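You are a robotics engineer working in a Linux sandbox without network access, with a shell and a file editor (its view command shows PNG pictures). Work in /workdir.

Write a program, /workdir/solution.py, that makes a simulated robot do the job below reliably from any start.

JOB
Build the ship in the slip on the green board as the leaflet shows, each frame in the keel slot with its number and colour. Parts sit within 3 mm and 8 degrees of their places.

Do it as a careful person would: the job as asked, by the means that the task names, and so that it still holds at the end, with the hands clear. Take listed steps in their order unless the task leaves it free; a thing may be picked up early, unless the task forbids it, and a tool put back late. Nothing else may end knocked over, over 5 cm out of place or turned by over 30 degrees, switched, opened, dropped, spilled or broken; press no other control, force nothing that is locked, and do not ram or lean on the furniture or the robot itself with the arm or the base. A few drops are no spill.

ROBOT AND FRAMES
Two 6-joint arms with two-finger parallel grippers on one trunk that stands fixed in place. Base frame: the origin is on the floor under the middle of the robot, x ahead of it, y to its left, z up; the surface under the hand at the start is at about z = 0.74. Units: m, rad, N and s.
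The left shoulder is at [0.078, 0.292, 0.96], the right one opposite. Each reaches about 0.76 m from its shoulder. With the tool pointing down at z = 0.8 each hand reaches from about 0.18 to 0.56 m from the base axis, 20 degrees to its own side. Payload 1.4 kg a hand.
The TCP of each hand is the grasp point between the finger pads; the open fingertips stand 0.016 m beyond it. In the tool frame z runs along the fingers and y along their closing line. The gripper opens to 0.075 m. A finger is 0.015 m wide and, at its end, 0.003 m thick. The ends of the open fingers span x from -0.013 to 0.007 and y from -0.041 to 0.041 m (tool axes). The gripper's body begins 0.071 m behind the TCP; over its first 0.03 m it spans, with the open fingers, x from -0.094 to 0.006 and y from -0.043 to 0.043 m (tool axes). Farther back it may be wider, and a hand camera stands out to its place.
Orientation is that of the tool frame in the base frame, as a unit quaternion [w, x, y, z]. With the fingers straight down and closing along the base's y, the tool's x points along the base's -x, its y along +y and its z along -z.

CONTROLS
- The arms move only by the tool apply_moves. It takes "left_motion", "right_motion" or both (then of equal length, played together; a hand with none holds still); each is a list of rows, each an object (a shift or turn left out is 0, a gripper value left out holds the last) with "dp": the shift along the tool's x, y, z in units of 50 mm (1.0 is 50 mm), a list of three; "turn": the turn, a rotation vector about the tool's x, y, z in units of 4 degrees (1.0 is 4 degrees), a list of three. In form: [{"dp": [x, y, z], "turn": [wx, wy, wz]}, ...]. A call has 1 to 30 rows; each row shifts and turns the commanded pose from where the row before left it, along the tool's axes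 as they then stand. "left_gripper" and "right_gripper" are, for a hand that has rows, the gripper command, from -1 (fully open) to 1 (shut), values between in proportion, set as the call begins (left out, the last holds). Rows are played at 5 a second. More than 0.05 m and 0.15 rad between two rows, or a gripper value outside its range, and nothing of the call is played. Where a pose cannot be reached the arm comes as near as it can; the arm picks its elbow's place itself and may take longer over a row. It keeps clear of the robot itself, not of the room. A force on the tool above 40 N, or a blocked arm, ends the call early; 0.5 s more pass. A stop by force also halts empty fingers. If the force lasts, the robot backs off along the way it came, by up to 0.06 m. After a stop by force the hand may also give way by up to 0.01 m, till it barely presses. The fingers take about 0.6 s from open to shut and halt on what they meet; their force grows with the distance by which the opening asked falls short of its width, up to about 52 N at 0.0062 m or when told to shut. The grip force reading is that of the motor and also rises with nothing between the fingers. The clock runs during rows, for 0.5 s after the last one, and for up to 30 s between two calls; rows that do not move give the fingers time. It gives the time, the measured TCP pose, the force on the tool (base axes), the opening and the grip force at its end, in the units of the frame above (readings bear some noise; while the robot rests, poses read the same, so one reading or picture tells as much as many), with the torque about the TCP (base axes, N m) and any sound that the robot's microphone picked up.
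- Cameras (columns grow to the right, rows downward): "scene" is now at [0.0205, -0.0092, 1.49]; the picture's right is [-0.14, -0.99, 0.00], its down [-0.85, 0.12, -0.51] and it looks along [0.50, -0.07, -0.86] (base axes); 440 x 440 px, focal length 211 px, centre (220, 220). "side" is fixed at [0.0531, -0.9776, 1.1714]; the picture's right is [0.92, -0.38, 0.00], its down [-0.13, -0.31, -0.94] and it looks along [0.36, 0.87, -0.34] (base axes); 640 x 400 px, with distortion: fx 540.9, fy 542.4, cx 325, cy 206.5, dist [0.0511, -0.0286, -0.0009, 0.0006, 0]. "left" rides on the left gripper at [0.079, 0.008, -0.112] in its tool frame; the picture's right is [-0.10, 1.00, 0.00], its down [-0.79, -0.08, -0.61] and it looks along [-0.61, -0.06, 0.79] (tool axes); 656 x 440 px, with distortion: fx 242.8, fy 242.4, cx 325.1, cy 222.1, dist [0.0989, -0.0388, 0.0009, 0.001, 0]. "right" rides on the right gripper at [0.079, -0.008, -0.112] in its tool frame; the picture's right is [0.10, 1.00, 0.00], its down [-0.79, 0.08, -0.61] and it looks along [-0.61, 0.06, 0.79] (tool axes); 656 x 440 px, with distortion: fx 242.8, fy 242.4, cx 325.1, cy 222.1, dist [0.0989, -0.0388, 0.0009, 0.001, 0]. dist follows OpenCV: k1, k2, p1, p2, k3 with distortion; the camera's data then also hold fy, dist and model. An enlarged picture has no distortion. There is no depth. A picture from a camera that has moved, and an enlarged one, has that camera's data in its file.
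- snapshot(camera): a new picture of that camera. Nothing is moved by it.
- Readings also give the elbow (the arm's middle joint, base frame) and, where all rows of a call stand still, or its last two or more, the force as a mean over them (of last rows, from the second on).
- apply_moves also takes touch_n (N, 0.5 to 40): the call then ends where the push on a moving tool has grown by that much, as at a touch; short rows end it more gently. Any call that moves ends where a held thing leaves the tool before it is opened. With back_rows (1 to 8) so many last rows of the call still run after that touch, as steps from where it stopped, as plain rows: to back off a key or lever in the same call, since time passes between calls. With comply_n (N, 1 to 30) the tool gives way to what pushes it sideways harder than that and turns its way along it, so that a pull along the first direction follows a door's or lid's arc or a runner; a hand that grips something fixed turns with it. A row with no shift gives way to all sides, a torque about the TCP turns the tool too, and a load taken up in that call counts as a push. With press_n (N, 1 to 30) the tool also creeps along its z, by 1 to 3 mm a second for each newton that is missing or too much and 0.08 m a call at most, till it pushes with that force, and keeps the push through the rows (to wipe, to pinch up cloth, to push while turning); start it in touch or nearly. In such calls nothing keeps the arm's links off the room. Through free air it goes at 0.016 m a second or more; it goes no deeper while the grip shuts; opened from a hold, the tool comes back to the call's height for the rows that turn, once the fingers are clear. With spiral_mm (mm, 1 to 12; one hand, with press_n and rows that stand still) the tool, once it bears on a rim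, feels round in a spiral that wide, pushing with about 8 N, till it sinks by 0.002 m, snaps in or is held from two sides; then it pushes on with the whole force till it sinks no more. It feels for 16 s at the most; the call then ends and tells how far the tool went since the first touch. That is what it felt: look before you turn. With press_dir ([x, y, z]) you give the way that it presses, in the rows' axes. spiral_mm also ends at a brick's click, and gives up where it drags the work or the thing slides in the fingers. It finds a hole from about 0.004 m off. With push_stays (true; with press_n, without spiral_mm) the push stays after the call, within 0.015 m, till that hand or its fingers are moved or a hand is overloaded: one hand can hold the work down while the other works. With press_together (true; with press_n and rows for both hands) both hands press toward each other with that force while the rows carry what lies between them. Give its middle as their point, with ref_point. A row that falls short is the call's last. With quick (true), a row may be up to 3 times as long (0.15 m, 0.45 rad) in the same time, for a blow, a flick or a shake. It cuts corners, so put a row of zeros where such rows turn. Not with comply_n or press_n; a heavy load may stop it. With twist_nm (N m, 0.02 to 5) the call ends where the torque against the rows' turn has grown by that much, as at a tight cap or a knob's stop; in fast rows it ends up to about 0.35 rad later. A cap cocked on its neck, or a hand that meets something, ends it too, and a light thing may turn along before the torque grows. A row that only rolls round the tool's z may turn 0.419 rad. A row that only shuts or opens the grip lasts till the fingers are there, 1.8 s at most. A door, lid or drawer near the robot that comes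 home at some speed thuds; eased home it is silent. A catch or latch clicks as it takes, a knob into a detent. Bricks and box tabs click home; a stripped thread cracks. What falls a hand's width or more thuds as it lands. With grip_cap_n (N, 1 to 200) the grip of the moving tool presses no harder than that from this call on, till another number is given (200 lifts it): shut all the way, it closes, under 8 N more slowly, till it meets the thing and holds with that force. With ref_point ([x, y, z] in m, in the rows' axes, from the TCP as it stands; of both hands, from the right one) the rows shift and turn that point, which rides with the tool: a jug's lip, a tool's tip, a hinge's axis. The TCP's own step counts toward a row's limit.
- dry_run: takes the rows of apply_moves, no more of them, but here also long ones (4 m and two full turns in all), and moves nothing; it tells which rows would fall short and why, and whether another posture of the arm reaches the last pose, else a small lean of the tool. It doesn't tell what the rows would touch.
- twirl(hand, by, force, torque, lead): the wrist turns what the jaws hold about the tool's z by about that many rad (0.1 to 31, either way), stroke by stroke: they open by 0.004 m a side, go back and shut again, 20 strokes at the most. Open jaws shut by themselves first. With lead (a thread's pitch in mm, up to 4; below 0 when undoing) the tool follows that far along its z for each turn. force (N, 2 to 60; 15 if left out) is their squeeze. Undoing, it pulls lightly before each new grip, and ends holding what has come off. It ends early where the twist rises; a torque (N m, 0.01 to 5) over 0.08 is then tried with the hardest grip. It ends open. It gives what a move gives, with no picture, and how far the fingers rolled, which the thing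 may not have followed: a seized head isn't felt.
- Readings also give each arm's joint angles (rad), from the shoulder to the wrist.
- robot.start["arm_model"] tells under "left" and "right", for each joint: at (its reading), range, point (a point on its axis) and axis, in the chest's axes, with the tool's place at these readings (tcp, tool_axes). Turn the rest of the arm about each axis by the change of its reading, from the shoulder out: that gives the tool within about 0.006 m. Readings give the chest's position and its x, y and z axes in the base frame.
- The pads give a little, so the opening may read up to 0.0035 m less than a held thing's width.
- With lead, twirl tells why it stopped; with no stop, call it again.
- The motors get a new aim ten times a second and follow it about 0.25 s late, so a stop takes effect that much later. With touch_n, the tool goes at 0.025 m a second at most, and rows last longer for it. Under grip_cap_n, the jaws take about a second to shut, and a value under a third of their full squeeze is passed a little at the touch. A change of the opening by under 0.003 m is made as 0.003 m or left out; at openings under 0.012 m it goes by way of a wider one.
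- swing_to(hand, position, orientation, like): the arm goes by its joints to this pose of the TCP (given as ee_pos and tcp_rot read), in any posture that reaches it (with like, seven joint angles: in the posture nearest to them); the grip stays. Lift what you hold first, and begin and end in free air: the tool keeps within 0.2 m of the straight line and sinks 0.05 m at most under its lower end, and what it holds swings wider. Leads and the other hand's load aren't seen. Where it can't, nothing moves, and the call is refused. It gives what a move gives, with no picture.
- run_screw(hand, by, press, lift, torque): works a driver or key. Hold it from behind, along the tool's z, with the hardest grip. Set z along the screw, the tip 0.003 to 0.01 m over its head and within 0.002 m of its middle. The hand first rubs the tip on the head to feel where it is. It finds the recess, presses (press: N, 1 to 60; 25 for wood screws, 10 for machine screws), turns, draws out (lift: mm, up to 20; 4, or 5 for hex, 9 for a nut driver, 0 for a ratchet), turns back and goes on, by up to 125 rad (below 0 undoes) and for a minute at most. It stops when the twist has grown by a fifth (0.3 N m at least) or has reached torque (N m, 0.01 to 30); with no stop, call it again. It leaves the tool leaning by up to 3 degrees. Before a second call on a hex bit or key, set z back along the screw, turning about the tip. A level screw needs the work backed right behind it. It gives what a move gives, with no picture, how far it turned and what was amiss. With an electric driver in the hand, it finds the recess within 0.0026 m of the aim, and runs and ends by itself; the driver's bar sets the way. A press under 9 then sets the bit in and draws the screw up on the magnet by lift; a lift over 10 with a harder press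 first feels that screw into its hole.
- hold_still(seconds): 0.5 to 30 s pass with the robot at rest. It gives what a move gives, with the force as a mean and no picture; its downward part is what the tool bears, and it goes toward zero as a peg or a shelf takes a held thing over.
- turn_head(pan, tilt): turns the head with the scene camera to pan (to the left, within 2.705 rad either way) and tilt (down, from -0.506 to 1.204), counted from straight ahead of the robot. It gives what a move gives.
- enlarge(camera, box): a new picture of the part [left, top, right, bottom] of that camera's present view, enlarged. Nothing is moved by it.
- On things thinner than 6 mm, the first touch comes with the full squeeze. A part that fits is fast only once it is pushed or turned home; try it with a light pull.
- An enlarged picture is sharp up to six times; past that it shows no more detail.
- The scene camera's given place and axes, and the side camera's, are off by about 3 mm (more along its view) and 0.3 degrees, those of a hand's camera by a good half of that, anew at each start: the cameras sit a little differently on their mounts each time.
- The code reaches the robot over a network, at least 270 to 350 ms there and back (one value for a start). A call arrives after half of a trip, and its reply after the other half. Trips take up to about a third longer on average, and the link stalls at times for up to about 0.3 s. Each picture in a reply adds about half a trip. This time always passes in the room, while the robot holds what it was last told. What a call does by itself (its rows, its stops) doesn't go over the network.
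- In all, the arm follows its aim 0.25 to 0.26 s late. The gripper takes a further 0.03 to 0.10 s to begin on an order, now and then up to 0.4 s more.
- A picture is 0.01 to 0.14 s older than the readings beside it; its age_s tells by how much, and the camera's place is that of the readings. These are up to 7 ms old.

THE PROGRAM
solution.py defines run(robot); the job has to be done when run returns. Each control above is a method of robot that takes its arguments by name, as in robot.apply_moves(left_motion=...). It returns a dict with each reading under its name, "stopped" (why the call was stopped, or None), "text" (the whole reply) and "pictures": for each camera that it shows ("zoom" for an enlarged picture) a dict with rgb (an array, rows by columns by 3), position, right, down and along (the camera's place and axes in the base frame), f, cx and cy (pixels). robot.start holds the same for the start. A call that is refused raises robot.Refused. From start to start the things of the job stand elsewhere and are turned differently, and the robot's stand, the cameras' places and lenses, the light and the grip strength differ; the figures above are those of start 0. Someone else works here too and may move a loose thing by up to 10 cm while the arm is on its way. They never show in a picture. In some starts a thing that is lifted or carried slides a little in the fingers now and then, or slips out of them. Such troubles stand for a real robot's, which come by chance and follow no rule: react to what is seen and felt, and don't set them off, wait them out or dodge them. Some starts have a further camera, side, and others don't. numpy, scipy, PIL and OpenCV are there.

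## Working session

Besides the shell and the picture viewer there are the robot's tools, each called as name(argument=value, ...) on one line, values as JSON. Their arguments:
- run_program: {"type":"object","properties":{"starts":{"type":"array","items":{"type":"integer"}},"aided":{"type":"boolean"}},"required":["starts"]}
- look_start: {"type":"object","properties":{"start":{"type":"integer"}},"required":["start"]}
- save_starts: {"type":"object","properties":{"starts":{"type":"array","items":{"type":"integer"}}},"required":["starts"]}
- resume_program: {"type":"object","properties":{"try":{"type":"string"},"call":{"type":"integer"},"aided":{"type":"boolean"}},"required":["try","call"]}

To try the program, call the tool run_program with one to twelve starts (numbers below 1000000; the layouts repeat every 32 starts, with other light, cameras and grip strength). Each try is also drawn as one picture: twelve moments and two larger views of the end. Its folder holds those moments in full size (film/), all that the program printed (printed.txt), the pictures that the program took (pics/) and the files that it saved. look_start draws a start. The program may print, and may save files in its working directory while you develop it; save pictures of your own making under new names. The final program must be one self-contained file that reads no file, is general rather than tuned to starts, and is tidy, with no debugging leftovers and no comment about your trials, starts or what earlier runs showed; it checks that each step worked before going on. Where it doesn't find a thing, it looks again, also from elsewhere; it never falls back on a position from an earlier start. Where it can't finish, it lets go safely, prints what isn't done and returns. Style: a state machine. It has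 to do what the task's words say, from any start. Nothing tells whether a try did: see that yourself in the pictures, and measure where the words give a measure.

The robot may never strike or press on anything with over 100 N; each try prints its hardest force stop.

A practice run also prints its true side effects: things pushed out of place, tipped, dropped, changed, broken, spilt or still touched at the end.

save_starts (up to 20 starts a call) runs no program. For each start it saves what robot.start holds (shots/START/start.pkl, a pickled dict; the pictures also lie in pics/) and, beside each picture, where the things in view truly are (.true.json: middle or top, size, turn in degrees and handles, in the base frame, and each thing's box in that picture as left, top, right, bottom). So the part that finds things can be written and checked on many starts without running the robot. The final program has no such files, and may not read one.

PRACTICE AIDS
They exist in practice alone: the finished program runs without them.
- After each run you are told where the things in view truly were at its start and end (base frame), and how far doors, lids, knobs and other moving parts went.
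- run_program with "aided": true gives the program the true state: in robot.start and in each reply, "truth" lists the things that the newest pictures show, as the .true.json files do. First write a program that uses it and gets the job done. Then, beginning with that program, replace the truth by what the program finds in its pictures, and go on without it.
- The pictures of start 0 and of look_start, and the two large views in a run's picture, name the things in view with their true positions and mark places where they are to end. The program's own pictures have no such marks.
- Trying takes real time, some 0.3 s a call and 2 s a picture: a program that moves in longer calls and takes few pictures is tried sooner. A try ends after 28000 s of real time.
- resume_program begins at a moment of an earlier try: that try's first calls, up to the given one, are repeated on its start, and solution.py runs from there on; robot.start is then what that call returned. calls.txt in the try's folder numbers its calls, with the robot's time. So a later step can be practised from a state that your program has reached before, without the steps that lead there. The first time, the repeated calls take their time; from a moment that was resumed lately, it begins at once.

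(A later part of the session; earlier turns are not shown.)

```bash
cd /workdir && cat src/80_build.py
```

```text
# ----------------------------------------------------------------------------- the state machine

class Builder:
    """Builds the ship. Each state is a method that does one step, checks it, and returns the next state."""
    MOST_FAILURES = 5

    def __init__(self, robot):
        self.robot = robot
        self.bench = Workbench(robot)
        self.arms = [Arm(robot, hand) for hand in HANDS]
        self.arm = self.part = self.plan = None
        self.anchor = None                  # the held part's pose in the hand; None while the hand is empty
        self.aim = np.zeros((2, 3))         # how far beside their places the held part's two ends are aimed
        self.fetched = []                   # parts that were brought into reach ahead of their turn
        self.mishaps = 0

    def run(self):
        state = self.prepare
        while state:
            try:
                state = state()
            except (Trouble, self.robot.Refused) as trouble:
                print(f"{state.__name__}: {trouble}")
                self.mishaps += 1
                state = self.recover if self.mishaps < 60 else None
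        missing = [part.name for part in self.bench.parts if not part.seated]
        print("Not done: " + ", ".join(missing) if missing else "The ship is built.")

    # --- states

    def prepare(self):
        for arm in self.arms:
            arm.swing(arm.park_pose())
            arm.set_fingers(Arm.FULL_OPENING)
            arm.parked = True
        return self.survey

    def survey(self):
        self.park(self.arms)
        self.bench.survey(self.bench.overview())
        return self.choose

    def choose(self):
        waiting = [part for part in self.bench.parts if not part.seated]
        if not waiting or waiting[0].failures >= self.MOST_FAILURES:
            return self.finish
        early = hemmed_in(self.bench, self.arms) if len(waiting) == len(self.bench.parts) else None
        early = None if early in self.fetched else early
        self.part = early or waiting[0]
        if self.part.merit < SURE and self.part.unsearched:
            return self.comb
        if not self.part.found:
            return self.seek
        self.plan = make_plan(self.bench, self.arms, self.part, aside=bool(early))
        self.take(self.plan.arm)
        return self.approach if self.arm.calibrated else self.calibrate

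    def calibrate(self):
        """Learns from a few looks at the board where the hand and its camera truly are."""
        arm, bench = self.arm, self.bench
        for x, y, z, yaw, lean in [(0.3, 0.14, 0.96, 0, 5), (0.32, 0.2, 0.92, -50, 5), (0.34, 0.02, 0.92, 35, 20)]:
            y = arm.side * y + 0.5 * bench.board.pose[1, 3]
            self.go(arm, pose((x, y, z), tool_turn(arm.side * yaw * DEG, lean * DEG)), Arm.FULL_OPENING)
            view, bodies = arm.view(), bench.bodies() + arm.fingers
            if not arm.calibrated:
                match_colours(view, bodies, arm.tool, arm.doubt())
            free = {arm.tool: leeway(0.004, 1 * DEG), arm.camera: leeway(0.0015, 0)}
            fit = Fit([view], bodies, bench.landmarks + arm.fingers, free, [0.01, 0.004, 0.002, 0.001], 60)
            if fit.support(bench.landmarks)[0] > 0.42:
                arm.trust(fit.covariance(arm.tool))
                arm.calibrated = True
            else:
                fit.undo()
        if not arm.calibrated:
            raise Trouble(f"the {arm.hand} camera does not make out the board")
        return self.choose

    def approach(self):
        """Goes to just over the part and finds it in the hand's camera."""
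        part, plan = self.part, self.plan
        self.go(self.arm, self.hover(), plan.width + SPARE)
        before = part.pose
        if not self.look_at_loose(0.003):
            return self.seek
        part.merit = max(part.merit, SURE)
        return self.grasp if pose_gap(before, part.pose)[0] < 0.008 else self.choose

    def grasp(self):
        arm, part, plan = self.arm, self.part, self.plan
        arm.lower(part.pose @ plan.grip)
        if not self.look_at_loose(0.0015):
            arm.lift(0.045)
            return self.seek
        goal = raised(part.pose @ plan.grip, -0.0015 * bool(part.rest))
        if pose_gap(arm.tool.pose, goal)[0] > 0.002:
            arm.lower(goal)
        if pose_gap(arm.tool.pose, goal)[0] > 0.005:
            raise Trouble(f"the fingers do not get down to the {part.name}")
        arm.set_fingers(0)
        if not self.holds():
            raise Trouble(f"the fingers shut to {arm.width / MM:.1f} mm on the {part.name}")
        part.hang_on(arm.tool)
        self.anchor = part.local = squeezed(part, plan.grip)
        self.aim = np.zeros((2, 3))
        if self.depth() > 0:
            self.look_at_load(slack=1)
            return self.work_in
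        arm.lift(0.035)
        self.look_at_load(slack=1, with_place=False)
        return self.carry

    def carry(self):
        self.aim = np.zeros((2, 3))
        self.go(self.arm, raised(self.tool_at(self.plan.place.gates[0]), 0.012))
        self.look_at_load(slack=1)
        return self.line_up

    def line_up(self):
        """Brings the part to just over its place."""
        gate = self.plan.place.gates[0]
        self.aim[:] = self.bias()
        for attempt in range(8):
            self.arm.lower(self.tool_at(gate))
            self.look_at_load()
            if norm((self.gaps() - self.aim)[:, :2], axis=1).max() < 0.001 + 0.0003 * attempt:
                return self.work_in
        raise Trouble(f"the {self.part.name} cannot be lined up")

    def work_in(self):
        """Lowers the part from gate to gate. Where it lands on a rim, it is lifted a little and aimed anew.

        Once its place has caught it, lifting could pull the ship apart: it is only pushed, and then let go.
        """
        arm, gates = self.arm, self.plan.place.gates
        allowed = np.array(gates[1:]) * MM + 0.003 + 0.0012 * self.part.long
        level = pushes = hops = 0
        for _ in range(40):
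            gaps = self.gaps()
            across = norm(gaps[:, :2], axis=1).max()
            before, level = level, 1 + (gaps[:, 2] < allowed).all(1).sum()
            if across > 0.007:
                break
            if level == len(gates) or (self.caught() and level <= before and pushes >= 2):
                return self.release
            if level > before:
                pushes = hops = 0
                arm.glide(self.pressed(level, 0, gaps), Arm.CREEP)
            elif self.caught() or (level == before and not pushes and across < 0.0012):
                pushes += 1
                arm.glide(self.pressed(level, pushes, gaps), Arm.CREEP)
            else:
                pushes, hops = 0, hops + 1
                groping = RNG.normal(0, np.clip(hops - 3, 0, 5) * 0.00015, 3)
                change = 0.7 * (self.aim - self.bias()) - 0.4 * gaps + groping
                self.aim = self.bias() + np.clip(change, -0.002, 0.002) * (1, 1, 0)
                top = raised(self.tool_at(gates[level - 1]), 0.010 if level == 1 else 0.004)
                arm.descend(top, self.tool_at(gates[level]))
            self.look_at_load()
        raise Trouble(f"the {self.part.name} does not go in")

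    def release(self):
        arm, part, place = self.arm, self.part, self.plan.place
        arm.play(arm.eased())
        arm.set_fingers(self.plan.width + SPARE)
        part.hang_on(place.host)
        self.anchor, part.astray = None, False
        arm.lift(self.hover()[2, 3] - arm.tool.pose[2, 3] + 0.005)
        return self.check

    def check(self):
        """Looks whether the part is where it was meant to be put."""
        part, place = self.part, self.plan.place
        part.local = place.local
        if not self.look_at_loose(0.0015):
            return self.seek
        if place.host is part.host:
            middle = pose(part.shape.middle)
            shift, turn = pose_gap(part.local @ middle, place.local @ middle)
            if shift > 0.0035 or turn > 7 * DEG:
                raise Trouble(f"the {part.name} sits {shift / MM:.1f} mm and {turn / DEG:.1f} degrees off")
            part.local, part.seated = part.local if part.is_frame else part.seat, True
        elif part is not next(part for part in self.bench.parts if not part.seated):
            self.fetched.append(part)
        return self.choose

    def seek(self):
        """Starts the search for a part that is not where it was thought to be."""
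        part = self.part
        part.hang_on(self.bench.board)
        part.merit, part.astray, part.failures = 0, True, part.failures + 1
        return self.survey

    def comb(self):
        """Looks for the part with a hand's camera, at the next of the spots where it may be."""
        bench, part = self.bench, self.part
        arm, T = viewpoint(bench, self.arms, part.unsearched[0])
        if arm:
            self.take(arm)
            if not arm.calibrated:
                return self.calibrate
        spot = part.unsearched.pop(0)
        if arm:
            self.go(arm, T, Arm.FULL_OPENING)
            corners = np.c_[spot + bench.PATCH * [(1, 1), (1, -1), (-1, 1), (-1, -1)], np.zeros(4)]
            view = arm.view(apply(bench.board.pose, corners))
            self.look([view], {})
            bench.find(part, view, (spot, bench.PATCH), arm.fingers)
        return self.choose

    def recover(self):
        """Brings the arm back under control after a step that went wrong."""
        part, arm = self.part, self.arm
        if arm is None:
            return self.prepare
        part.failures += 1
        if self.anchor is not None and self.holds():
            if self.caught():
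                return self.release
            arm.lift(max(self.depth(), 0) + 0.017)
            if part.failures > self.MOST_FAILURES + 2:
                return self.let_go
            return self.carry if part.failures % 2 and part.failures < self.MOST_FAILURES else self.set_down
        dropped, self.anchor = self.anchor is not None, None
        if not arm.parked:
            arm.set_fingers(max(arm.width, self.plan.width + SPARE if self.plan else 0))
            arm.lift(0.035)
        return self.seek if dropped else self.choose

    def set_down(self):
        """Gives up this grip: the part is put on the board, to be taken anew."""
        self.plan = self.plan._replace(place=resting_place(self.bench, self.arm, self.part))
        return self.carry

    def let_go(self):
        """The last resort: lowers the part until it is about to touch something, and opens the hand."""
        arm, part = self.arm, self.part
        skin, drops = np.vstack([arm.skin(arm.width), apply(part.local, part.skin)]), np.arange(0, 0.3, 0.002)
        room = self.bench.relief(but=part).clearance(apply(raised(arm.tool.pose, -drops), skin))
        arm.glide(raised(arm.tool.pose, -drops[np.argmax(room < 0)]), 2 * Arm.CREEP)
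        part.hang_on(self.bench.board)
        self.anchor = None
        arm.set_fingers(self.plan.width + SPARE)
        arm.lift(0.045)
        return self.finish

    def finish(self):
        self.park(self.arms)

    # --- moving

    def go(self, arm, T, opening=None):
        """Takes a clear way to a pose, with whatever the hand holds."""
        held = self.part if self.anchor is not None and arm is self.arm else None
        skin = arm.skin(max(arm.width, opening or 0))
        if held:
            skin = np.vstack([skin, apply(held.local, held.skin)])
        goal = arm.linkage.solve(T[None])[0][0]
        if pose_gap(arm.linkage.true_pose(goal), T)[0] > 0.01:
            raise Trouble(f"the {arm.hand} arm cannot reach that far")
        arm.travel(find_path(arm, goal, skin, self.bench.relief(but=held)), 0.7 if held else 1, opening)

    def park(self, arms):
        for arm in arms:
            if not arm.parked:
                self.go(arm, arm.park_pose())
                arm.parked = True

    def take(self, arm):
        """Makes this the working arm, and gets the other out of its way."""
        self.park([other for other in self.arms if other is not arm])
        self.arm = arm

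    def hover(self):
        """The tool's pose straight over its grip on the part, with the fingertips clear of the part."""
        T = self.part.pose @ self.plan.grip
        top = apply(self.part.pose, self.part.skin)[:, 2].max()
        return raised(T, top + 0.015 - apply(T, (0, 0, 0.016))[2])

    def ends(self):
        """The part's leading and trailing end as they are to lie, in the axes of its host."""
        return apply(self.plan.place.local, self.part.ends(self.plan.grip))

    def gaps(self):
        """How far the two ends are from there."""
        return apply(inv(self.plan.place.host.pose) @ self.part.pose, self.part.ends(self.plan.grip)) - self.ends()

    def depth(self):
        """How far the part is below its first gate, if it is over its place."""
        gaps = self.gaps()
        return self.plan.place.gates[0][0] * MM - gaps[:, 2].min() if norm(gaps[:, :2], axis=1).max() < 0.012 else -1

    def caught(self):
        return self.depth() > 0 and self.gaps()[:, 2].max() < self.plan.place.caught * MM

    def bias(self):
        """A part that touches down is shoved outward by the yielding arm, so it is aimed a little inward."""
        return 0.001 * self.arm.inward() @ self.plan.place.host.pose[:3, :3] * (1, 1, 0)

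    def tool_at(self, gate):
        """The tool's pose that holds the part over its place, with its two ends at the gate's heights."""
        place, shifts = self.plan.place, self.aim + np.outer(gate, (0, 0, MM))
        return place.host.pose @ moving_ends(self.ends(), shifts) @ place.local @ inv(self.part.local)

    def pressed(self, level, pushes, gaps):
        """The tool's aim for pressing the part through a gate. It slants inward, or the part would wedge itself."""
        gates = np.array(self.plan.place.gates) * MM
        lead = min(0.2 * np.min(gates[level - 1] - gates[level]), 0.003) * (level == len(gates) - 1)
        down = max(0.002 + 0.003 * pushes - np.max(gaps[:, 2] - gates[level]), 0)
        return shifted(self.tool_at(gates[level] / MM), (lead + min(0.002 * pushes, 0.005 - lead)) * self.arm.inward() - (0, 0, down))

    def holds(self):
        return max(self.plan.width - 0.007, 0.0008) < self.arm.width < self.plan.width + 0.003

    # --- looking

    def look(self, views, subjects, reach=0.0):
        """Fits the tool, and the subjects within their leeway, to the hand's view and any further ones.

        After a long move, or if the view shows too little that stands still, the hand's whole picture is added.
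        """
        bench, arm = self.bench, self.arm
        steady = bench.landmarks + [part for part in bench.parts if part.seated]
        watched = steady + [part for part in subjects if part not in steady]
        free = {view.camera: leeway(0.0005, 0.03 * DEG) for view in views if view.camera is not arm.camera}
        free[bench.slip] = leeway((0.0005, 0.0005, 0), (0, 0, 0.15 * DEG))
        for host in (part for part in bench.parts if part.seated and part in (bench.parts[0], self.part.host)):
            host.local, free[host] = host.seat, host.play()
        for wide in (False, True)[arm.fresh:]:
            reaches = [max(reach, 0.008 if wide else 0.004), 0.003, 0.0015]
            doubt = arm.doubt() * (2 if wide and not arm.fresh else 1)
            own = views[:1] + ([arm.view()] if wide else [])
            fit = Fit(own + views[1:], bench.bodies() + arm.fingers, watched, {arm.tool: doubt, **free, **subjects}, reaches, 40)
            support, count = fit.support(steady, own)
            if support > 0.45 and support * count > 40:
                arm.trust(fit.covariance(arm.tool))
                return fit
            fit.undo()
        raise Trouble(f"the {arm.hand} camera does not make out the board")

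    def look_at_loose(self, shift):
        """Whether the part is seen where it should be; its pose is set by what is seen."""
        part = self.part
        turn = np.clip(1.5 * shift / part.size, 1 * DEG, 5 * DEG)
        if part.parent is self.bench.board:
            basis = self.bench.resting_leeway(part, shift, turn)
        else:
            basis = part.leeway(shift, turn, part.shape.middle)
        points = np.vstack([apply(part.pose, part.skin), apply(self.arm.tool.pose, (0, 0, 0.016))])
        views = [self.arm.view(points)]
        return self.look(views, {part: basis}, 4 * shift).support([part], views)[0] > 0.35

    def look_at_load(self, slack=0, with_place=True):
        """Measures how the part lies in the hand and, if asked, where its place is.

        With slack, or if it is not seen where it was, it may have slid in the fingers. A long part swivels
        between the pads, which the head's camera sees better than the hand's.
        """
        arm, part, place = self.arm, self.part, self.plan.place
        if not self.holds():
            raise Trouble(f"the {part.name} has left the hand")
        points = apply(part.pose, part.skin)
        if with_place:
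            points = np.vstack([points, apply(place.host.pose @ place.local, part.skin)])
        views = [arm.view(points)] + ([self.bench.head_view(points)] if part.long else [])
        hand, results = inv(self.anchor), []
        shift, turn = np.array([0.6, 0.25, 0.6]) * MM, np.array([0.4, 1 + part.long, 0.6]) * DEG
        for scale in (1 + slack, 8):
            part.local = self.anchor
            basis = part.leeway(scale * shift, scale * turn, apply(hand, PAD), hand[:3, :3])
            fit = self.look(views, {part: basis}, scale * 0.002 + 0.004 * part.long)
            support, count = fit.support([part], views[:1])
            moved = np.abs(fit.x[fit.spans[part]]).max() * scale > 2 - part.long
            results.append((support - 0.06 * len(results), part.local, moved or slack))
            if support > 0.5 and not slack:
                break
        support, part.local, moved = max(results, key=lambda result: result[0])
        if support < 0.25 and count > 20:
            part.local = self.anchor
            raise Trouble(f"the {part.name} is not seen in the hand")
        if moved:
            self.anchor = part.local


def squeezed(part, grip):
    """The part's pose in the hand once the fingers have shut and brought it between them."""
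    spot, line = apply(grip, PAD), grip[:3, 1]
    if part.round or part.kind.widths is ALL_ROUND:
        line = unit(part.local[1, :3] * (1, 1, 0))
    T = turned_about(apply(part.local, spot), np.cross(part.local[:3, :3] @ line, (0, 1, 0))) @ part.local
    return shifted(T, (0, -apply(T, spot)[1], 0))


def run(robot):
    Builder(robot).run()
```

```bash
cd /workdir && cat src/10_base.py src/20_shape.py src/30_kit.py
```

```text
import copy
import itertools
from collections import namedtuple

import cv2
import numpy as np
from numpy.linalg import inv, norm
from scipy.spatial.transform import Rotation

MM = 0.001
DEG = np.pi / 180
HANDS = ("left", "right")
RNG = np.random.default_rng(0)


class Trouble(Exception):
    """A step that did not work out and may be tried again."""


# ----------------------------------------------------------------------------- geometry
# Poses are 4 x 4 matrices. Most of these helpers also take stacks of their arguments.

def skew(v):
    return np.cross(np.eye(3), np.asarray(v, float)[..., None, :])


def rot(vector):
    k, angle = skew(vector), norm(vector, axis=-1)[..., None, None]
    return np.eye(3) + np.sinc(angle / np.pi) * k + 0.5 * np.sinc(angle / (2 * np.pi)) ** 2 * k @ k


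def rot_vector(matrix):
    return Rotation.from_matrix(matrix).as_rotvec()


def pose(place=(0, 0, 0), turn=np.eye(3)):
    out = np.zeros(np.broadcast_shapes(np.shape(place)[:-1], turn.shape[:-2]) + (4, 4))
    out[..., :3, :3], out[..., :3, 3], out[..., 3, 3] = turn, place, 1
    return out


def flat_pose(x, y, z, yaw=0.0):
    return pose((x, y, z), rot((0, 0, yaw)))


def apply(T, points):
    shift = T[:3, 3] if T.ndim == 2 else T[..., None, :3, 3]
    return np.asarray(points) @ np.swapaxes(T[..., :3, :3], -1, -2) + shift


def shifted(T, shift):
    return pose(shift) @ T


def raised(T, height):
    return shifted(T, np.multiply.outer(height, (0, 0, 1)))


def turned_about(point, vector):
    return pose(point, rot(vector)) @ pose(-np.asarray(point))


def moving_ends(ends, shifts):
    """The motion that shifts two points by about so much each."""
    span = ends[..., 1, :] - ends[..., 0, :]
    turn = np.cross(span, shifts[1] - shifts[0]) / (np.sum(span ** 2, -1, keepdims=True) + 1e-9)
    return shifted(turned_about(ends[..., 0, :], turn), shifts[0])


def twist_pose(twist):
    return pose(twist[..., :3], rot(twist[..., 3:]))


def pose_twist(T):
    return np.concatenate([T[..., :3, 3], rot_vector(T[..., :3, :3])], -1)


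def pose_gap(A, B):
    """Distance and angle between two poses."""
    twist = pose_twist(inv(A) @ B)
    return norm(twist[..., :3], axis=-1), norm(twist[..., 3:], axis=-1)


def blend(A, B, shares):
    return A @ twist_pose(np.multiply.outer(shares, pose_twist(inv(A) @ B)))


def square_up(matrix):
    u, _, vt = np.linalg.svd(matrix)
    return u @ vt


def unit(v):
    return v / (norm(v, axis=-1, keepdims=True) + 1e-12)


def yaw_of(T):
    return np.arctan2(T[1, 0], T[0, 0])


def tilt_of(T):
    return np.arccos(np.clip(T[2, 2], -1, 1))


def tool_turn(yaw, lean):
    """Tool axes for fingers that point down, lean forward by `lean`, and are then turned by `yaw`."""
    return rot((0, 0, yaw)) @ rot((0, -lean, 0)) @ np.diag([-1.0, 1.0, -1.0])


def thinned(points, spacing):
    return points[np.unique(np.rint(points / spacing), axis=0, return_index=True)[1]]



# ----------------------------------------------------------------------------- shapes

class Shape:
    """A coloured polygon model, given in mm, with the edges that a picture can show."""

    def __init__(self):
        self.loops, self.normals, self.colours = [], [], []
        self.edge_rows = []
        self.lines = np.zeros((0, 2, 3))

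    def face(self, loops, normal, colour):
        self.loops.append([np.asarray(loop, float) * MM for loop in loops])
        self.normals.append(unit(np.asarray(normal, float)))
        self.colours.append(colour)

    def edge(self, a, b, normal_a, normal_b, painted=False):
        """A blunt edge between faces of one colour shows only where it is the outline."""
        blunt = not painted and np.dot(unit(normal_a), unit(normal_b)) > 0.85
        self.edge_rows.append(np.r_[a * MM, b * MM, normal_a, normal_b, blunt])

    def prism(self, outline, axis, low, high, colour, holes=()):
        """An outline with holes, in the other two axes, drawn out along `axis`."""
        across = [k for k in range(3) if k != axis]
        along = np.eye(3)[axis]
        rings = []
        for index, ring in enumerate([outline, *holes]):
            ring = np.asarray(ring, float)
            nxt = np.roll(ring, -1, 0)
            if (np.sum(ring[:, 0] * nxt[:, 1] - ring[:, 1] * nxt[:, 0]) > 0) != (index == 0):
                ring = ring[::-1]
            step = unit(np.roll(ring, -1, 0) - ring)
            points, normals = np.zeros((2, len(ring), 3))
            points[:, across] = ring
            normals[:, across] = np.c_[step[:, 1], -step[:, 0]]
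            rings.append(points)
            for k, normal in enumerate(normals):
                a, b = points[k], points[(k + 1) % len(ring)]
                quad = [a + low * along, b + low * along, b + high * along, a + high * along]
                self.face([quad], normal, colour)
                self.edge(quad[0], quad[1], normal, -along)
                self.edge(quad[3], quad[2], normal, along)
                self.edge(quad[0], quad[3], normal, normals[k - 1])
        self.face([ring + low * along for ring in rings], -along, colour)
        self.face([ring + high * along for ring in rings], along, colour)
        return self

    def box(self, xs, ys, zs, colour):
        return self.prism(list(zip(np.take(xs, [0, 1, 1, 0]), np.take(ys, [0, 0, 1, 1]))), 2, *zs, colour)

    def loft(self, rings, colour):
        """A body through a row of convex rings that have equally many corners."""
        rings = np.asarray(rings, float)
        centres = rings.mean(1)
        ahead = np.roll(rings, -1, 1)
        normals = unit(np.cross(ahead[1:] - rings[:-1], rings[1:] - ahead[:-1]))
        normals *= np.sign(np.sum(normals * (rings[:-1] - centres[:-1, None]), 2, keepdims=True))
        caps = unit(centres[[0, -1]] - centres[[1, -2]]) * (0, 0, 1)
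        for ring, cap in zip(rings[[0, -1]], caps):
            self.face([ring], cap, colour)
        for j, k in np.ndindex(normals.shape[:2]):
            self.face([[rings[j, k], ahead[j, k], ahead[j + 1, k], rings[j + 1, k]]], normals[j, k], colour)
            self.edge(rings[j, k], rings[j + 1, k], normals[j, k], normals[j, k - 1])
            self.edge(rings[j, k], ahead[j, k], normals[j, k], normals[j - 1, k] if j else caps[0])
        return self

    def lathe(self, profile, colours, centre=(0, 0), sides=24):
        """An upright round body; the (radius, height) profile runs outward, up, and inward."""
        profile = np.asarray(profile, float)
        if not isinstance(colours, list):
            colours = [colours] * (len(profile) - 1)
        angles = np.arange(sides + 1) * 2 * np.pi / sides
        middles = angles[:-1] + np.pi / sides
        rings = [np.c_[centre[0] + r * np.cos(angles), centre[1] + r * np.sin(angles), np.full(sides + 1, z)]
                 for r, z in profile]
        normals = [np.c_[dz * np.cos(middles), dz * np.sin(middles), np.full(sides, -dr)]
                   for dr, dz in unit(np.diff(profile, axis=0))]
        for j, colour in enumerate(colours):
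            low, high, normal = rings[j], rings[j + 1], normals[j]
            level = profile[j, 1] == profile[j + 1, 1]
            if level:
                self.face([rings[i][:-1] for i in (j, j + 1) if profile[i, 0] > 0], normal[0], colour)
            for k in range(sides):
                if not level:
                    self.face([[low[k], low[k + 1], high[k + 1], high[k]]], normal[k], colour)
                    self.edge(low[k], high[k], normal[k], normal[k - 1])
                if profile[j, 0] > 0:
                    self.edge(low[k], low[k + 1], normal[k], normals[j - 1][k], colour != colours[j - 1])
        return self

    def done(self):
        self.points = np.vstack([loop for face in self.loops for loop in face])
        sizes = [[len(loop) for loop in face] for face in self.loops]
        self.first = np.cumsum([0] + [sum(size) for size in sizes])
        self.cuts = [np.cumsum(size)[:-1] for size in sizes]
        self.normals = np.array(self.normals)
        self.colours = np.array(self.colours, float)
        self.edges = np.array(self.edge_rows)
        self.low, self.high = self.points.min(0), self.points.max(0)
        self.corners = np.array(list(itertools.product(*zip(self.low, self.high))))
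        self.middle = (self.low + self.high) / 2
        return self

    def surface(self, spacing):
        """Points spread evenly over the faces, and the face of each."""
        points, faces = [], []
        for index, (loops, normal) in enumerate(zip(self.loops, self.normals)):
            along = unit(loops[0][1] - loops[0][0])
            axes = np.array([along, np.cross(normal, along)])
            flat = [((loop - loops[0][0]) @ axes.T / spacing).astype(np.float32) for loop in loops]
            ranges = [np.arange(low + RNG.random(), high) for low, high in zip(flat[0].min(0), flat[0].max(0))]
            for spot in itertools.product(*ranges):
                if sum(cv2.pointPolygonTest(ring, spot, False) > 0 for ring in flat) % 2:
                    points.append(loops[0][0] + spacing * np.array(spot) @ axes)
                    faces.append(index)
        return np.array(points), np.array(faces)

    def skin(self, spacing):
        """Points on the edges and faces, for telling whether the shape would touch something."""
        beads = [np.linspace(edge[:3], edge[3:6], 2 + int(norm(edge[3:6] - edge[:3]) / spacing)) for edge in self.edges]
        return thinned(np.vstack(beads + [self.surface(1.5 * spacing)[0]]), 0.7 * spacing)


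class Node:
    """A pose in the base frame, or one that rides on a parent node."""

    def __init__(self, local, parent=None):
        self.local, self.parent = local, parent

    @property
    def pose(self):
        return self.local if self.parent is None else self.parent.pose @ self.local

    def hang_on(self, parent):
        self.put(self.pose, parent)

    def put(self, T, parent):
        self.local, self.parent = T if parent is None else inv(parent.pose) @ T, parent

    def rides_on(self, node):
        return self is node or (self.parent is not None and self.parent.rides_on(node))


class Body(Node):
    def __init__(self, shape, local, parent=None):
        super().__init__(local, parent)
        self.shape = shape

# ----------------------------------------------------------------------------- the kit
# Sizes are in mm. Every part has the axes that it has in the finished ship: x across it,
# y towards the stern, z up. The board's origin lies on its top, under the middle of the slip.

GREEN, BENCH, RUBBER, STEEL = (68, 122, 92), (200, 165, 112), (58, 58, 60), (75, 75, 75)
PLY, BLOCK, BEECH = (214, 186, 140), (190, 160, 115), (196, 146, 98)
PLANK, WALNUT, SPAR = (168, 130, 86), (122, 88, 68), (165, 115, 72)
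ROOF, WHITE, HOOP = (135, 100, 78), (215, 215, 210), (45, 40, 35)
BRASS, DULL_BRASS, UNKNOWN = (215, 175, 55), (135, 120, 25), (0, 0, 0)
BANDS = {1: (185, 50, 50), 2: (235, 125, 45), 3: (240, 205, 65), 4: (70, 160, 75), 5: (55, 150, 160),
         6: (55, 85, 175), 7: (125, 68, 160), 8: (232, 140, 185), 9: (55, 55, 58)}
FRAME_WIDTH = {1: 58, 2: 71, 3: 80, 4: 86, 5: 90, 6: 83, 7: 75, 8: 64, 9: 46}
FRAME_FULLNESS = {1: 0, 2: 0.15, 3: 0.42, 4: 0.68, 5: 1, 6: 0.91, 7: 0.66, 8: 0.43, 9: 0.35}
BOARD_X, BOARD_Y, BOARD_THICK = (-205, 125), (-430, 430), 5
RACKS = [(-100, 262 + 46 * k) for k in range(4)] + [(40, 216 + 46 * k) for k in range(5)]
KEEL_STAND, KEEL_BLOCKS = (-140, 5), [(-140, -77.5), (-140, 87.5)]
MAST_STANDS = [(15, -192), (85, -192)]
GROOVE_FLOOR, KEEL_TOP, DECK_LEVEL, DECK_TOP = 14, 61.3, 61.8, 4


def rectangle(half_x, half_y, y=0):
    return [(-half_x, y - half_y), (half_x, y - half_y), (half_x, y + half_y), (-half_x, y + half_y)]


def mirrored(half):
    return half + [(-a, b) for a, b in half[::-1]]


def slot_y(number):
    return 150 - 30 * number


def board_shape():
    shape = Shape().box(BOARD_X, BOARD_Y, (-BOARD_THICK, 0), GREEN)
    dot = 860 / 1024                                    # the grid is printed on a raster this fine
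    ys = (np.floor((np.arange(-400, 401, 20) + 430) / dot) + 0.5) * dot - 430
    shape.lines = MM * np.array([[(x, -400, 0), (x, 400, 0)] for x in range(-190, 111, 20)] +
                                [[(-190, y, 0), (110, y, 0)] for y in ys])
    return shape.done()


def bench_shape():
    """The bench's top, with a patch of no known colour where the leaflet stands."""
    shape = Shape().box((-235, 500), (-1000, 1000), (-40, -BOARD_THICK), BENCH)
    return shape.box((140, 500), (-280, 280), (-BOARD_THICK, 0.5 - BOARD_THICK), UNKNOWN).done()


def slip_shape():
    shape = Shape().prism(rectangle(41.4, 149.5), 2, 0, 5, RUBBER).prism(rectangle(40, 148), 2, 5, 13.1, BEECH)
    return shape.prism(rectangle(11.5, 138.9), 2, 13.1, 27.7, BEECH, [rectangle(2.65, 130.4)]).done()


def stands_shape():
    shape = Shape()
    for sides in (np.array([2.9, 7.9]), np.array([-7.9, -2.9])):
        for x, y in RACKS:
            shape.box((x - 22, x + 22), y + sides, (0, 10), BLOCK)
        for x, y in KEEL_BLOCKS:
            shape.box(x + sides, (y - 17.5, y + 17.5), (0, 10), BLOCK)
    for centre in MAST_STANDS:
        shape.prism(np.add(rectangle(9.5, 9.5), centre), 2, 0, 10, PLY, [np.add(rectangle(4.5, 4.5), centre)])
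    return shape.done()


def keel_shape():
    top = KEEL_TOP
    cuts = [(slot_y(n), [(4, top), (2.8, top - 2), (2.8, 37.8)]) for n in BANDS]
    cuts += [(y, [(4.8, top), (4.8, 68.2), (3.7, 70.2)]) for y in (135, 15, -15, -135)]
    outline = [(-130, 2), (-128.5, 0), (128.5, 0), (130, 2), (130, 13), (134, 36.5), (154, 45.5), (160, top)]
    for y, half in sorted(cuts, reverse=True):
        outline += [(y + a, z) for a, z in mirrored(half)]
    outline += [(-160, top), (-160, 68), (-191, 76), (-191, 71.5), (-165, 64), (-156, 42), (-145, 24), (-130, 15)]
    shape = Shape().prism(outline, 0, -2.5, 2.5, PLY)
    for n, colour in BANDS.items():
        shape.box((-2.6, 2.6), (slot_y(n) - 5, slot_y(n) + 5), (26.7, 37.7), colour)
    return shape.done()


def frame_shape(number):
    w, fullness = FRAME_WIDTH[number] / 2, FRAME_FULLNESS[number]
    lean = np.array([(0.427 * w, 1.48), (0.688 * w, 8.99), (0.859 * w, 18.13), (0.964 * w, 28.1), (w, 38.2)])
    full = np.array([(0.601 * w, 1.34), (0.794 * w, 6.23), (0.911 * w, 14.63), (0.978 * w, 25.64), (w, 37.8)])
    half = [(2.75, 22.3), (2.75, 2), (3.9, 0), *(lean + fullness * (full - lean)),
            (w, 56), (w - 2.7, 56), (w - 3.4, 54), (w - 3.4, 46)]
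    shape = Shape().prism(mirrored(half), 1, -2.52, 2.52, PLY)
    return shape.box((-13, 13), (-2.62, 2.62), (40.1, 46.2), BANDS[number]).done()


def deck_shape(side, holes, hatch_y, hatch_half, socket_y, rings):
    shape = Shape().prism(mirrored(side), 2, 0, DECK_TOP, PLANK, [rectangle(2.76, 5.3, y) for y in holes])
    shape.prism(rectangle(18.45, hatch_half + 3.05, hatch_y), 2, DECK_TOP, 12.9, WALNUT,
                [rectangle(15.4, hatch_half, hatch_y)])
    for centre, inner, outer, top in [((0, socket_y), 4.25, 7.46, 19.9)] + rings:
        shape.lathe([(outer, DECK_TOP), (outer, top), (inner, top), (inner, DECK_TOP)], WALNUT, centre)
    return shape.done()


def fore_deck_shape():
    side = [(39, 74), (35.4, 45), (31.5, 15), (26, -15), (17, -45), (5.7, -76.5)]
    return deck_shape(side, (60, -60), 29, 15.4, -7, [((0, -37), 8.95, 10.9, 8.9)])


def aft_deck_shape():
    side = [(16.7, 78.5), (23.8, 41), (29.6, 11), (34, -19), (37.1, -49), (39, -78)]
    return deck_shape(side, (56, -64), 7, 23.4, -39, [((x, -53), 6.9, 8.85, 8.9) for x in (-25, 25)])


def block(levels):
    """Rings for a lofted block, from rows of its half width, half length and height."""
    return [[(x, y, z) for x, y in rectangle(half_x, half_y)] for half_x, half_y, z in levels]


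def house_shape():
    shape = Shape().loft(block([(14.1, 22, 0), (15.1, 23, 1), (15.1, 23, 26)]), WHITE)
    return shape.loft(block([(16.1, 24, 26), (17.1, 25, 27), (17.1, 25, 28), (16.1, 24, 29)]), ROOF).done()


def grating_shape():
    shape = Shape().loft(block([(14.1, 14.1, 0), (15.1, 15.1, 1), (15.1, 15.1, 20.9)]), WALNUT)
    for centre in itertools.product((-9, -3, 3, 9), repeat=2):
        shape.prism(np.add(rectangle(1.85, 1.85), centre), 2, 20.9, 21, HOOP)
    return shape.done()


def cask_shape():
    lower = [(0, 0), (5.68, 0), (6.22, 1), (6.7, 5.05), (6.8, 6.25)]
    profile = lower + [(7.23, 10)] + [(r, 20 - z) for r, z in lower[::-1]]
    return Shape().lathe(profile, [SPAR] * 3 + [HOOP, SPAR, SPAR, HOOP, SPAR, SPAR, BEECH]).done()


def capstan_shape():
    profile = [(0, 0), (7.4, 0), (8.33, 1), (8.33, 5.7), (6.74, 9), (6.16, 14.9), (8.57, 17), (8.57, 19.85), (0, 22)]
    return Shape().lathe(profile, [DULL_BRASS] * 7 + [BRASS]).done()


def mast_shape():
    profile = [(0, 0), (2.94, 0), (3.87, 1.5), (4, 95.4), (9.08, 98.8), (9.08, 100.8), (2.69, 100.8), (2.11, 137.8),
               (2.77, 139.2), (1.96, 141), (0, 141)]
    return Shape().lathe(profile, [SPAR] * 3 + [WALNUT] * 3 + [SPAR] * 4).done()


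def finger_shape(side):
    """A finger in the tool's axes, with the hand shut; it lies on the `side` (1 or -1) of the closing line."""
    sections = [(15.8, -4.5, 6, 0, 1.4), (13.5, -7, 6.5, 0, 2.05), (-2, -17, 6.5, 0, 4.8), (-11.5, -25, 6.5, 0, 6.45),
                (-20, -33, 6.5, 1, 10), (-40, -62, 6.5, 2.3, 18.4), (-48, -90, 6.5, 2.8, 22), (-62, -90, 6.5, 3, 26)]
    rings = [[(x, side * y, z) for x, y in ((x0, y0), (x1, y0), (x1, y1), (x0, y1))] for z, x0, x1, y0, y1 in sections]
    return Shape().loft(rings, STEEL).done()


def palm_shape():
    """The gripper behind its fingers, with the camera on its rod, in the tool's axes."""
    shape = Shape().box((-94, 6), (-48, 48), (-86, -62), STEEL).box((-96, -72), (-14, 14), (-108, -86), STEEL)
    shape.lathe([(0, -195), (30, -195), (30, -86), (0, -86)], STEEL, (-44, 0), 10)
    return shape.box((-15, 68), (-10, 10), (-126, -118), STEEL).box((66, 100), (-21, 21), (-138, -104), STEEL).done()


def shelf_shape():
    """The beam that carries the robot's arms, in the base frame."""
    return Shape().box((-140, 164), (-437, 437), (818, 860), RUBBER).done()


# How each kind of part is handled, in mm and degrees.
#   spots    points in the part where the pads may close on it
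#   widths   the part's width between the pads, for each direction of the tool in which it may be taken
#   lean     the tool's best lean
#   turns    how many turns about its z leave the part looking the same
#   ends     the y of the two ends that have to find their way in, or 0 for a short part
#   gates    heights of the leading and the trailing end over the seat, from clear of it to home
#   caught   the height under which the seat guides the part by itself
#   play     shifts and turns by which it can move in its seat
#   falls    turns about x and y that lay it on a side, each with its width along that axis where it is then taken
#   catches  points at which the fingertips can take it when it lies on a side
#   stands   where on the board it is kept, if it has a stand
Kind = namedtuple("Kind", "spots widths lean turns ends gates caught play falls catches stands", defaults=[{}, (), ()])
ALL_ROUND, HOME = dict.fromkeys(range(0, 360, 15), 15), (-2, -2)
KEEL = Kind([(0, y, 49) for y in (0, -15, 15, -45, 45)], {90: 5, 270: 5}, 5, 1, (-128, 128),
            [(19, 32), (6, 19), (3, 5), HOME], 8, (0.2, 0.4, 0.2, 0.05, 1, 0.05),
            {(0, 90): 9.6, (0, -90): 9.6}, [(0, y, z) for z in (67.5, 69.5, 71.5) for y in (-15, 15)], [KEEL_STAND])
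DECK_WAY = [(12.5, 21), (3.5, 12.5), (1.5, 3), HOME], 6, (0.3, 0.4, 0.3, 0.1, 1, 0.2)
AFT_DECK = Kind([(0, -39, 16.5)], ALL_ROUND, 10, 1, (-64, 56), *DECK_WAY)
FORE_DECK = Kind([(0, -7, 16.5)], ALL_ROUND, 10, 1, (-60, 60), *DECK_WAY)
BOX_WAY = [(12.5, 12.5), (3.5, 3.5), HOME], 6, (0.3, 0.3, 0.3, 0.3, 0.3, 1)
HOUSE = Kind([(0, 0, 23)], {0: 50, 90: 34}, 10, 2, (0, 0), *BOX_WAY, {(86, 0): 34, (0, 86): 50}, [(0, 0, 20)])
GRATING = Kind([(0, 0, 20)], {0: 30}, 5, 4, (0, 0), *BOX_WAY, {(90, 0): 30}, [(0, 0, 16)])
PEG_WAY = [(8.5, 8.5), (0, 0), HOME], 2.5, (0.4, 0.4, 0.3, 1, 1, 0)
CASK = Kind([(0, 0, 16.5)], {0: 14}, 10, 24, (0, 0), *PEG_WAY, {(90, 0): 14}, [(0, 0, 11), (0, 0, 13)])
CAPSTAN = Kind([(0, 0, 17)], {0: 17}, 10, 24, (0, 0), *PEG_WAY, {(90, 0): 17}, [(0, 0, 17)])
MAST = Kind([(0, 0, 116)], {0: 5}, 10, 24, (0, 0), [(19.5, 19.5), (10.5, 10.5), HOME], 11, (0.3, 0.3, 0.3, 1, 1, 0),
            {(87.2, 0): 5}, [(0, 0, 114)], MAST_STANDS)
LEANS, LOW_LEANS = np.arange(-42, 61, 7), (-32, -26, -12, 0, 15, 30, 37, 43, 48)
PAD = np.array([-1, 0, 9]) * MM                          # the middle of the pads, in the tool's axes
FINGERTIP = finger_shape(1).points * (1, 0, 1)


def frame_kind(number):
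    w = FRAME_WIDTH[number] / 2
    spots = [(side * x, 0, 40) for x in (14, 17, 20, 23) for side in (-1, 1) if x < w - 4]
    horns = [(side * (w - 1.7), 0, z) for z in (52.5, 54.5, 56.5) for side in (-1, 1)]
    return Kind(spots, {0: 5, 180: 5}, 25, 1, (0, 0), [(50, 50), (34, 34), (17, 17), HOME], 16,
                (0.3, 0.3, 0.3, 1, 1, 3), {(90, 0): 3.4, (-90, 0): 3.4}, horns, RACKS)


class Part(Body):
    """A part of the kit. It is to end at `seat` on its `host`."""

    def __init__(self, name, kind, shape, host, seat):
        super().__init__(shape, pose())
        self.name, self.kind, self.host = name, kind, host
        self.seat = pose(np.array(seat) * MM)
        self.seated, self.failures = False, 0
        self.astray = False                 # it was dropped or moved, and may lie anyhow on top of other things
        self.merit = 0                      # how well the pictures bear out where it is thought to be
        self.unsearched = []                # spots on the board where a hand's camera is still to look for it
        self.skin = shape.skin(0.006)
        self.surface, self.faces = shape.surface(norm(shape.high - shape.low) / 28)
        self.round, self.long, self.is_frame = kind.turns > 4, any(kind.ends), kind.stands is RACKS
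        self.size = norm((shape.high - shape.low)[:2])
        self.falls = np.array([(0, 0, 0)] + [(*fall, 0) for fall in kind.falls]) * DEG
        self.rests = self.resting(self.falls)
        self.spins = pose(turn=rot(np.outer(np.arange(kind.turns) * 2 * np.pi / kind.turns, (0, 0, 1))))
        grips, self.widths, self.dislikes, self.grip_rests = map(np.array, zip(*self.standing_grips(), *self.low_grips()))
        self.grips = self.spins[:, None] @ grips        # for each grip, all the twins that the part's symmetry gives

    def resting(self, turns):
        """Poses on a level floor, for the part turned by so much."""
        tipped, shape = rot(turns), self.shape
        lowest = (shape.points @ tipped[:, 2].T).min(0)
        return pose(-(tipped @ shape.middle) * (1, 1, 0) - np.outer(lowest, (0, 0, 1)), tipped)

    def standing_grips(self):
        """Yields the grips for the upright part: the tool's pose, the width, how bad it is, and the rest it is for."""
        spots = np.array(self.kind.spots) * MM
        for spot, (yaw, width), lean in itertools.product(spots, self.kind.widths.items(), LEANS):
            dislike = ((lean - self.kind.lean) / 20) ** 2 + norm(spot - spots[0]) / 0.03
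            yield pose(spot, tool_turn(yaw * DEG, lean * DEG)) @ pose(-PAD), width * MM, dislike, 0

    def low_grips(self):
        """The same for the part on a side: the fingers close along the axis of its fall, with their tips low."""
        catches = np.reshape(self.kind.catches, (-1, 3)) * MM
        for rest, (fall, width) in enumerate(self.kind.falls.items(), 1):
            yaws = np.arctan2(fall[1], fall[0]) + np.array([-0.5, 0.5]) * np.pi
            for catch, yaw, lean, lift in itertools.product(catches, yaws, LOW_LEANS, (0, 0.0015)):
                turn = tool_turn(yaw, lean * DEG)
                tips = FINGERTIP @ turn.T
                tip = np.r_[tips[tips[:, 2] < tips[:, 2].min() + 0.0005, :2].mean(0), tips[:, 2].min()]
                x, y, z = apply(self.rests[rest], catch)
                grip = inv(self.rests[rest]) @ pose((x, y, max(z - 0.006, 0.0013) + lift) - tip, turn)
                yield grip, width * MM, 5 + 1500 * (catch[2] - catches[0, 2]) + 4500 * lift, rest

    @property
    def found(self):
        return bool(self.merit > 0)

    @property
    def rest(self):
        """Which of its rests the part is nearest to; 0 is upright."""
        return np.argmax((self.rests[:, None] @ self.spins)[..., 2, :3].dot(self.pose[2, :3]).max(1))

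    def leeway(self, shift, turn, pivot, axes=np.eye(3)):
        """Like the plain leeway, but without the spin of a round part, which no picture shows."""
        return leeway(shift, turn, pivot, axes) * np.r_[1, 1, 1, 1, 1, not self.round][:, None]

    def play(self):
        play = np.array(self.kind.play)
        return leeway(play[:3] * MM, play[3:] * DEG)

    def ends(self, grips):
        """The leading and the trailing end for each grip: the end on the camera's side leads."""
        ends = np.outer(self.kind.ends, (0, MM, 0))
        return np.where(grips[..., 1:2, :1] < 0, ends, ends[::-1])


def kit(slip):
    """All parts, in the leaflet's order."""
    keel = Part("keel", KEEL, keel_shape(), slip, (0, 0, GROOVE_FLOOR))
    frames = [Part(f"frame {n}", frame_kind(n), frame_shape(n), keel, (0, slot_y(n), 15.7)) for n in BANDS]
    aft = Part("aft deck", AFT_DECK, aft_deck_shape(), keel, (0, 79, DECK_LEVEL))
    fore = Part("fore deck", FORE_DECK, fore_deck_shape(), keel, (0, -75, DECK_LEVEL))
    return [keel, *frames, aft, fore,
            Part("deckhouse", HOUSE, house_shape(), aft, (0, 7, DECK_TOP)),
            Part("grating", GRATING, grating_shape(), fore, (0, 29, DECK_TOP)),
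            Part("far cask", CASK, cask_shape(), aft, (25, -53, DECK_TOP)),
            Part("near cask", CASK, cask_shape(), aft, (-25, -53, DECK_TOP)),
            Part("capstan", CAPSTAN, capstan_shape(), fore, (0, -37, DECK_TOP)),
            Part("aft mast", MAST, mast_shape(), aft, (0, -39, DECK_TOP)),
            Part("fore mast", MAST, mast_shape(), fore, (0, -7, DECK_TOP))]
```

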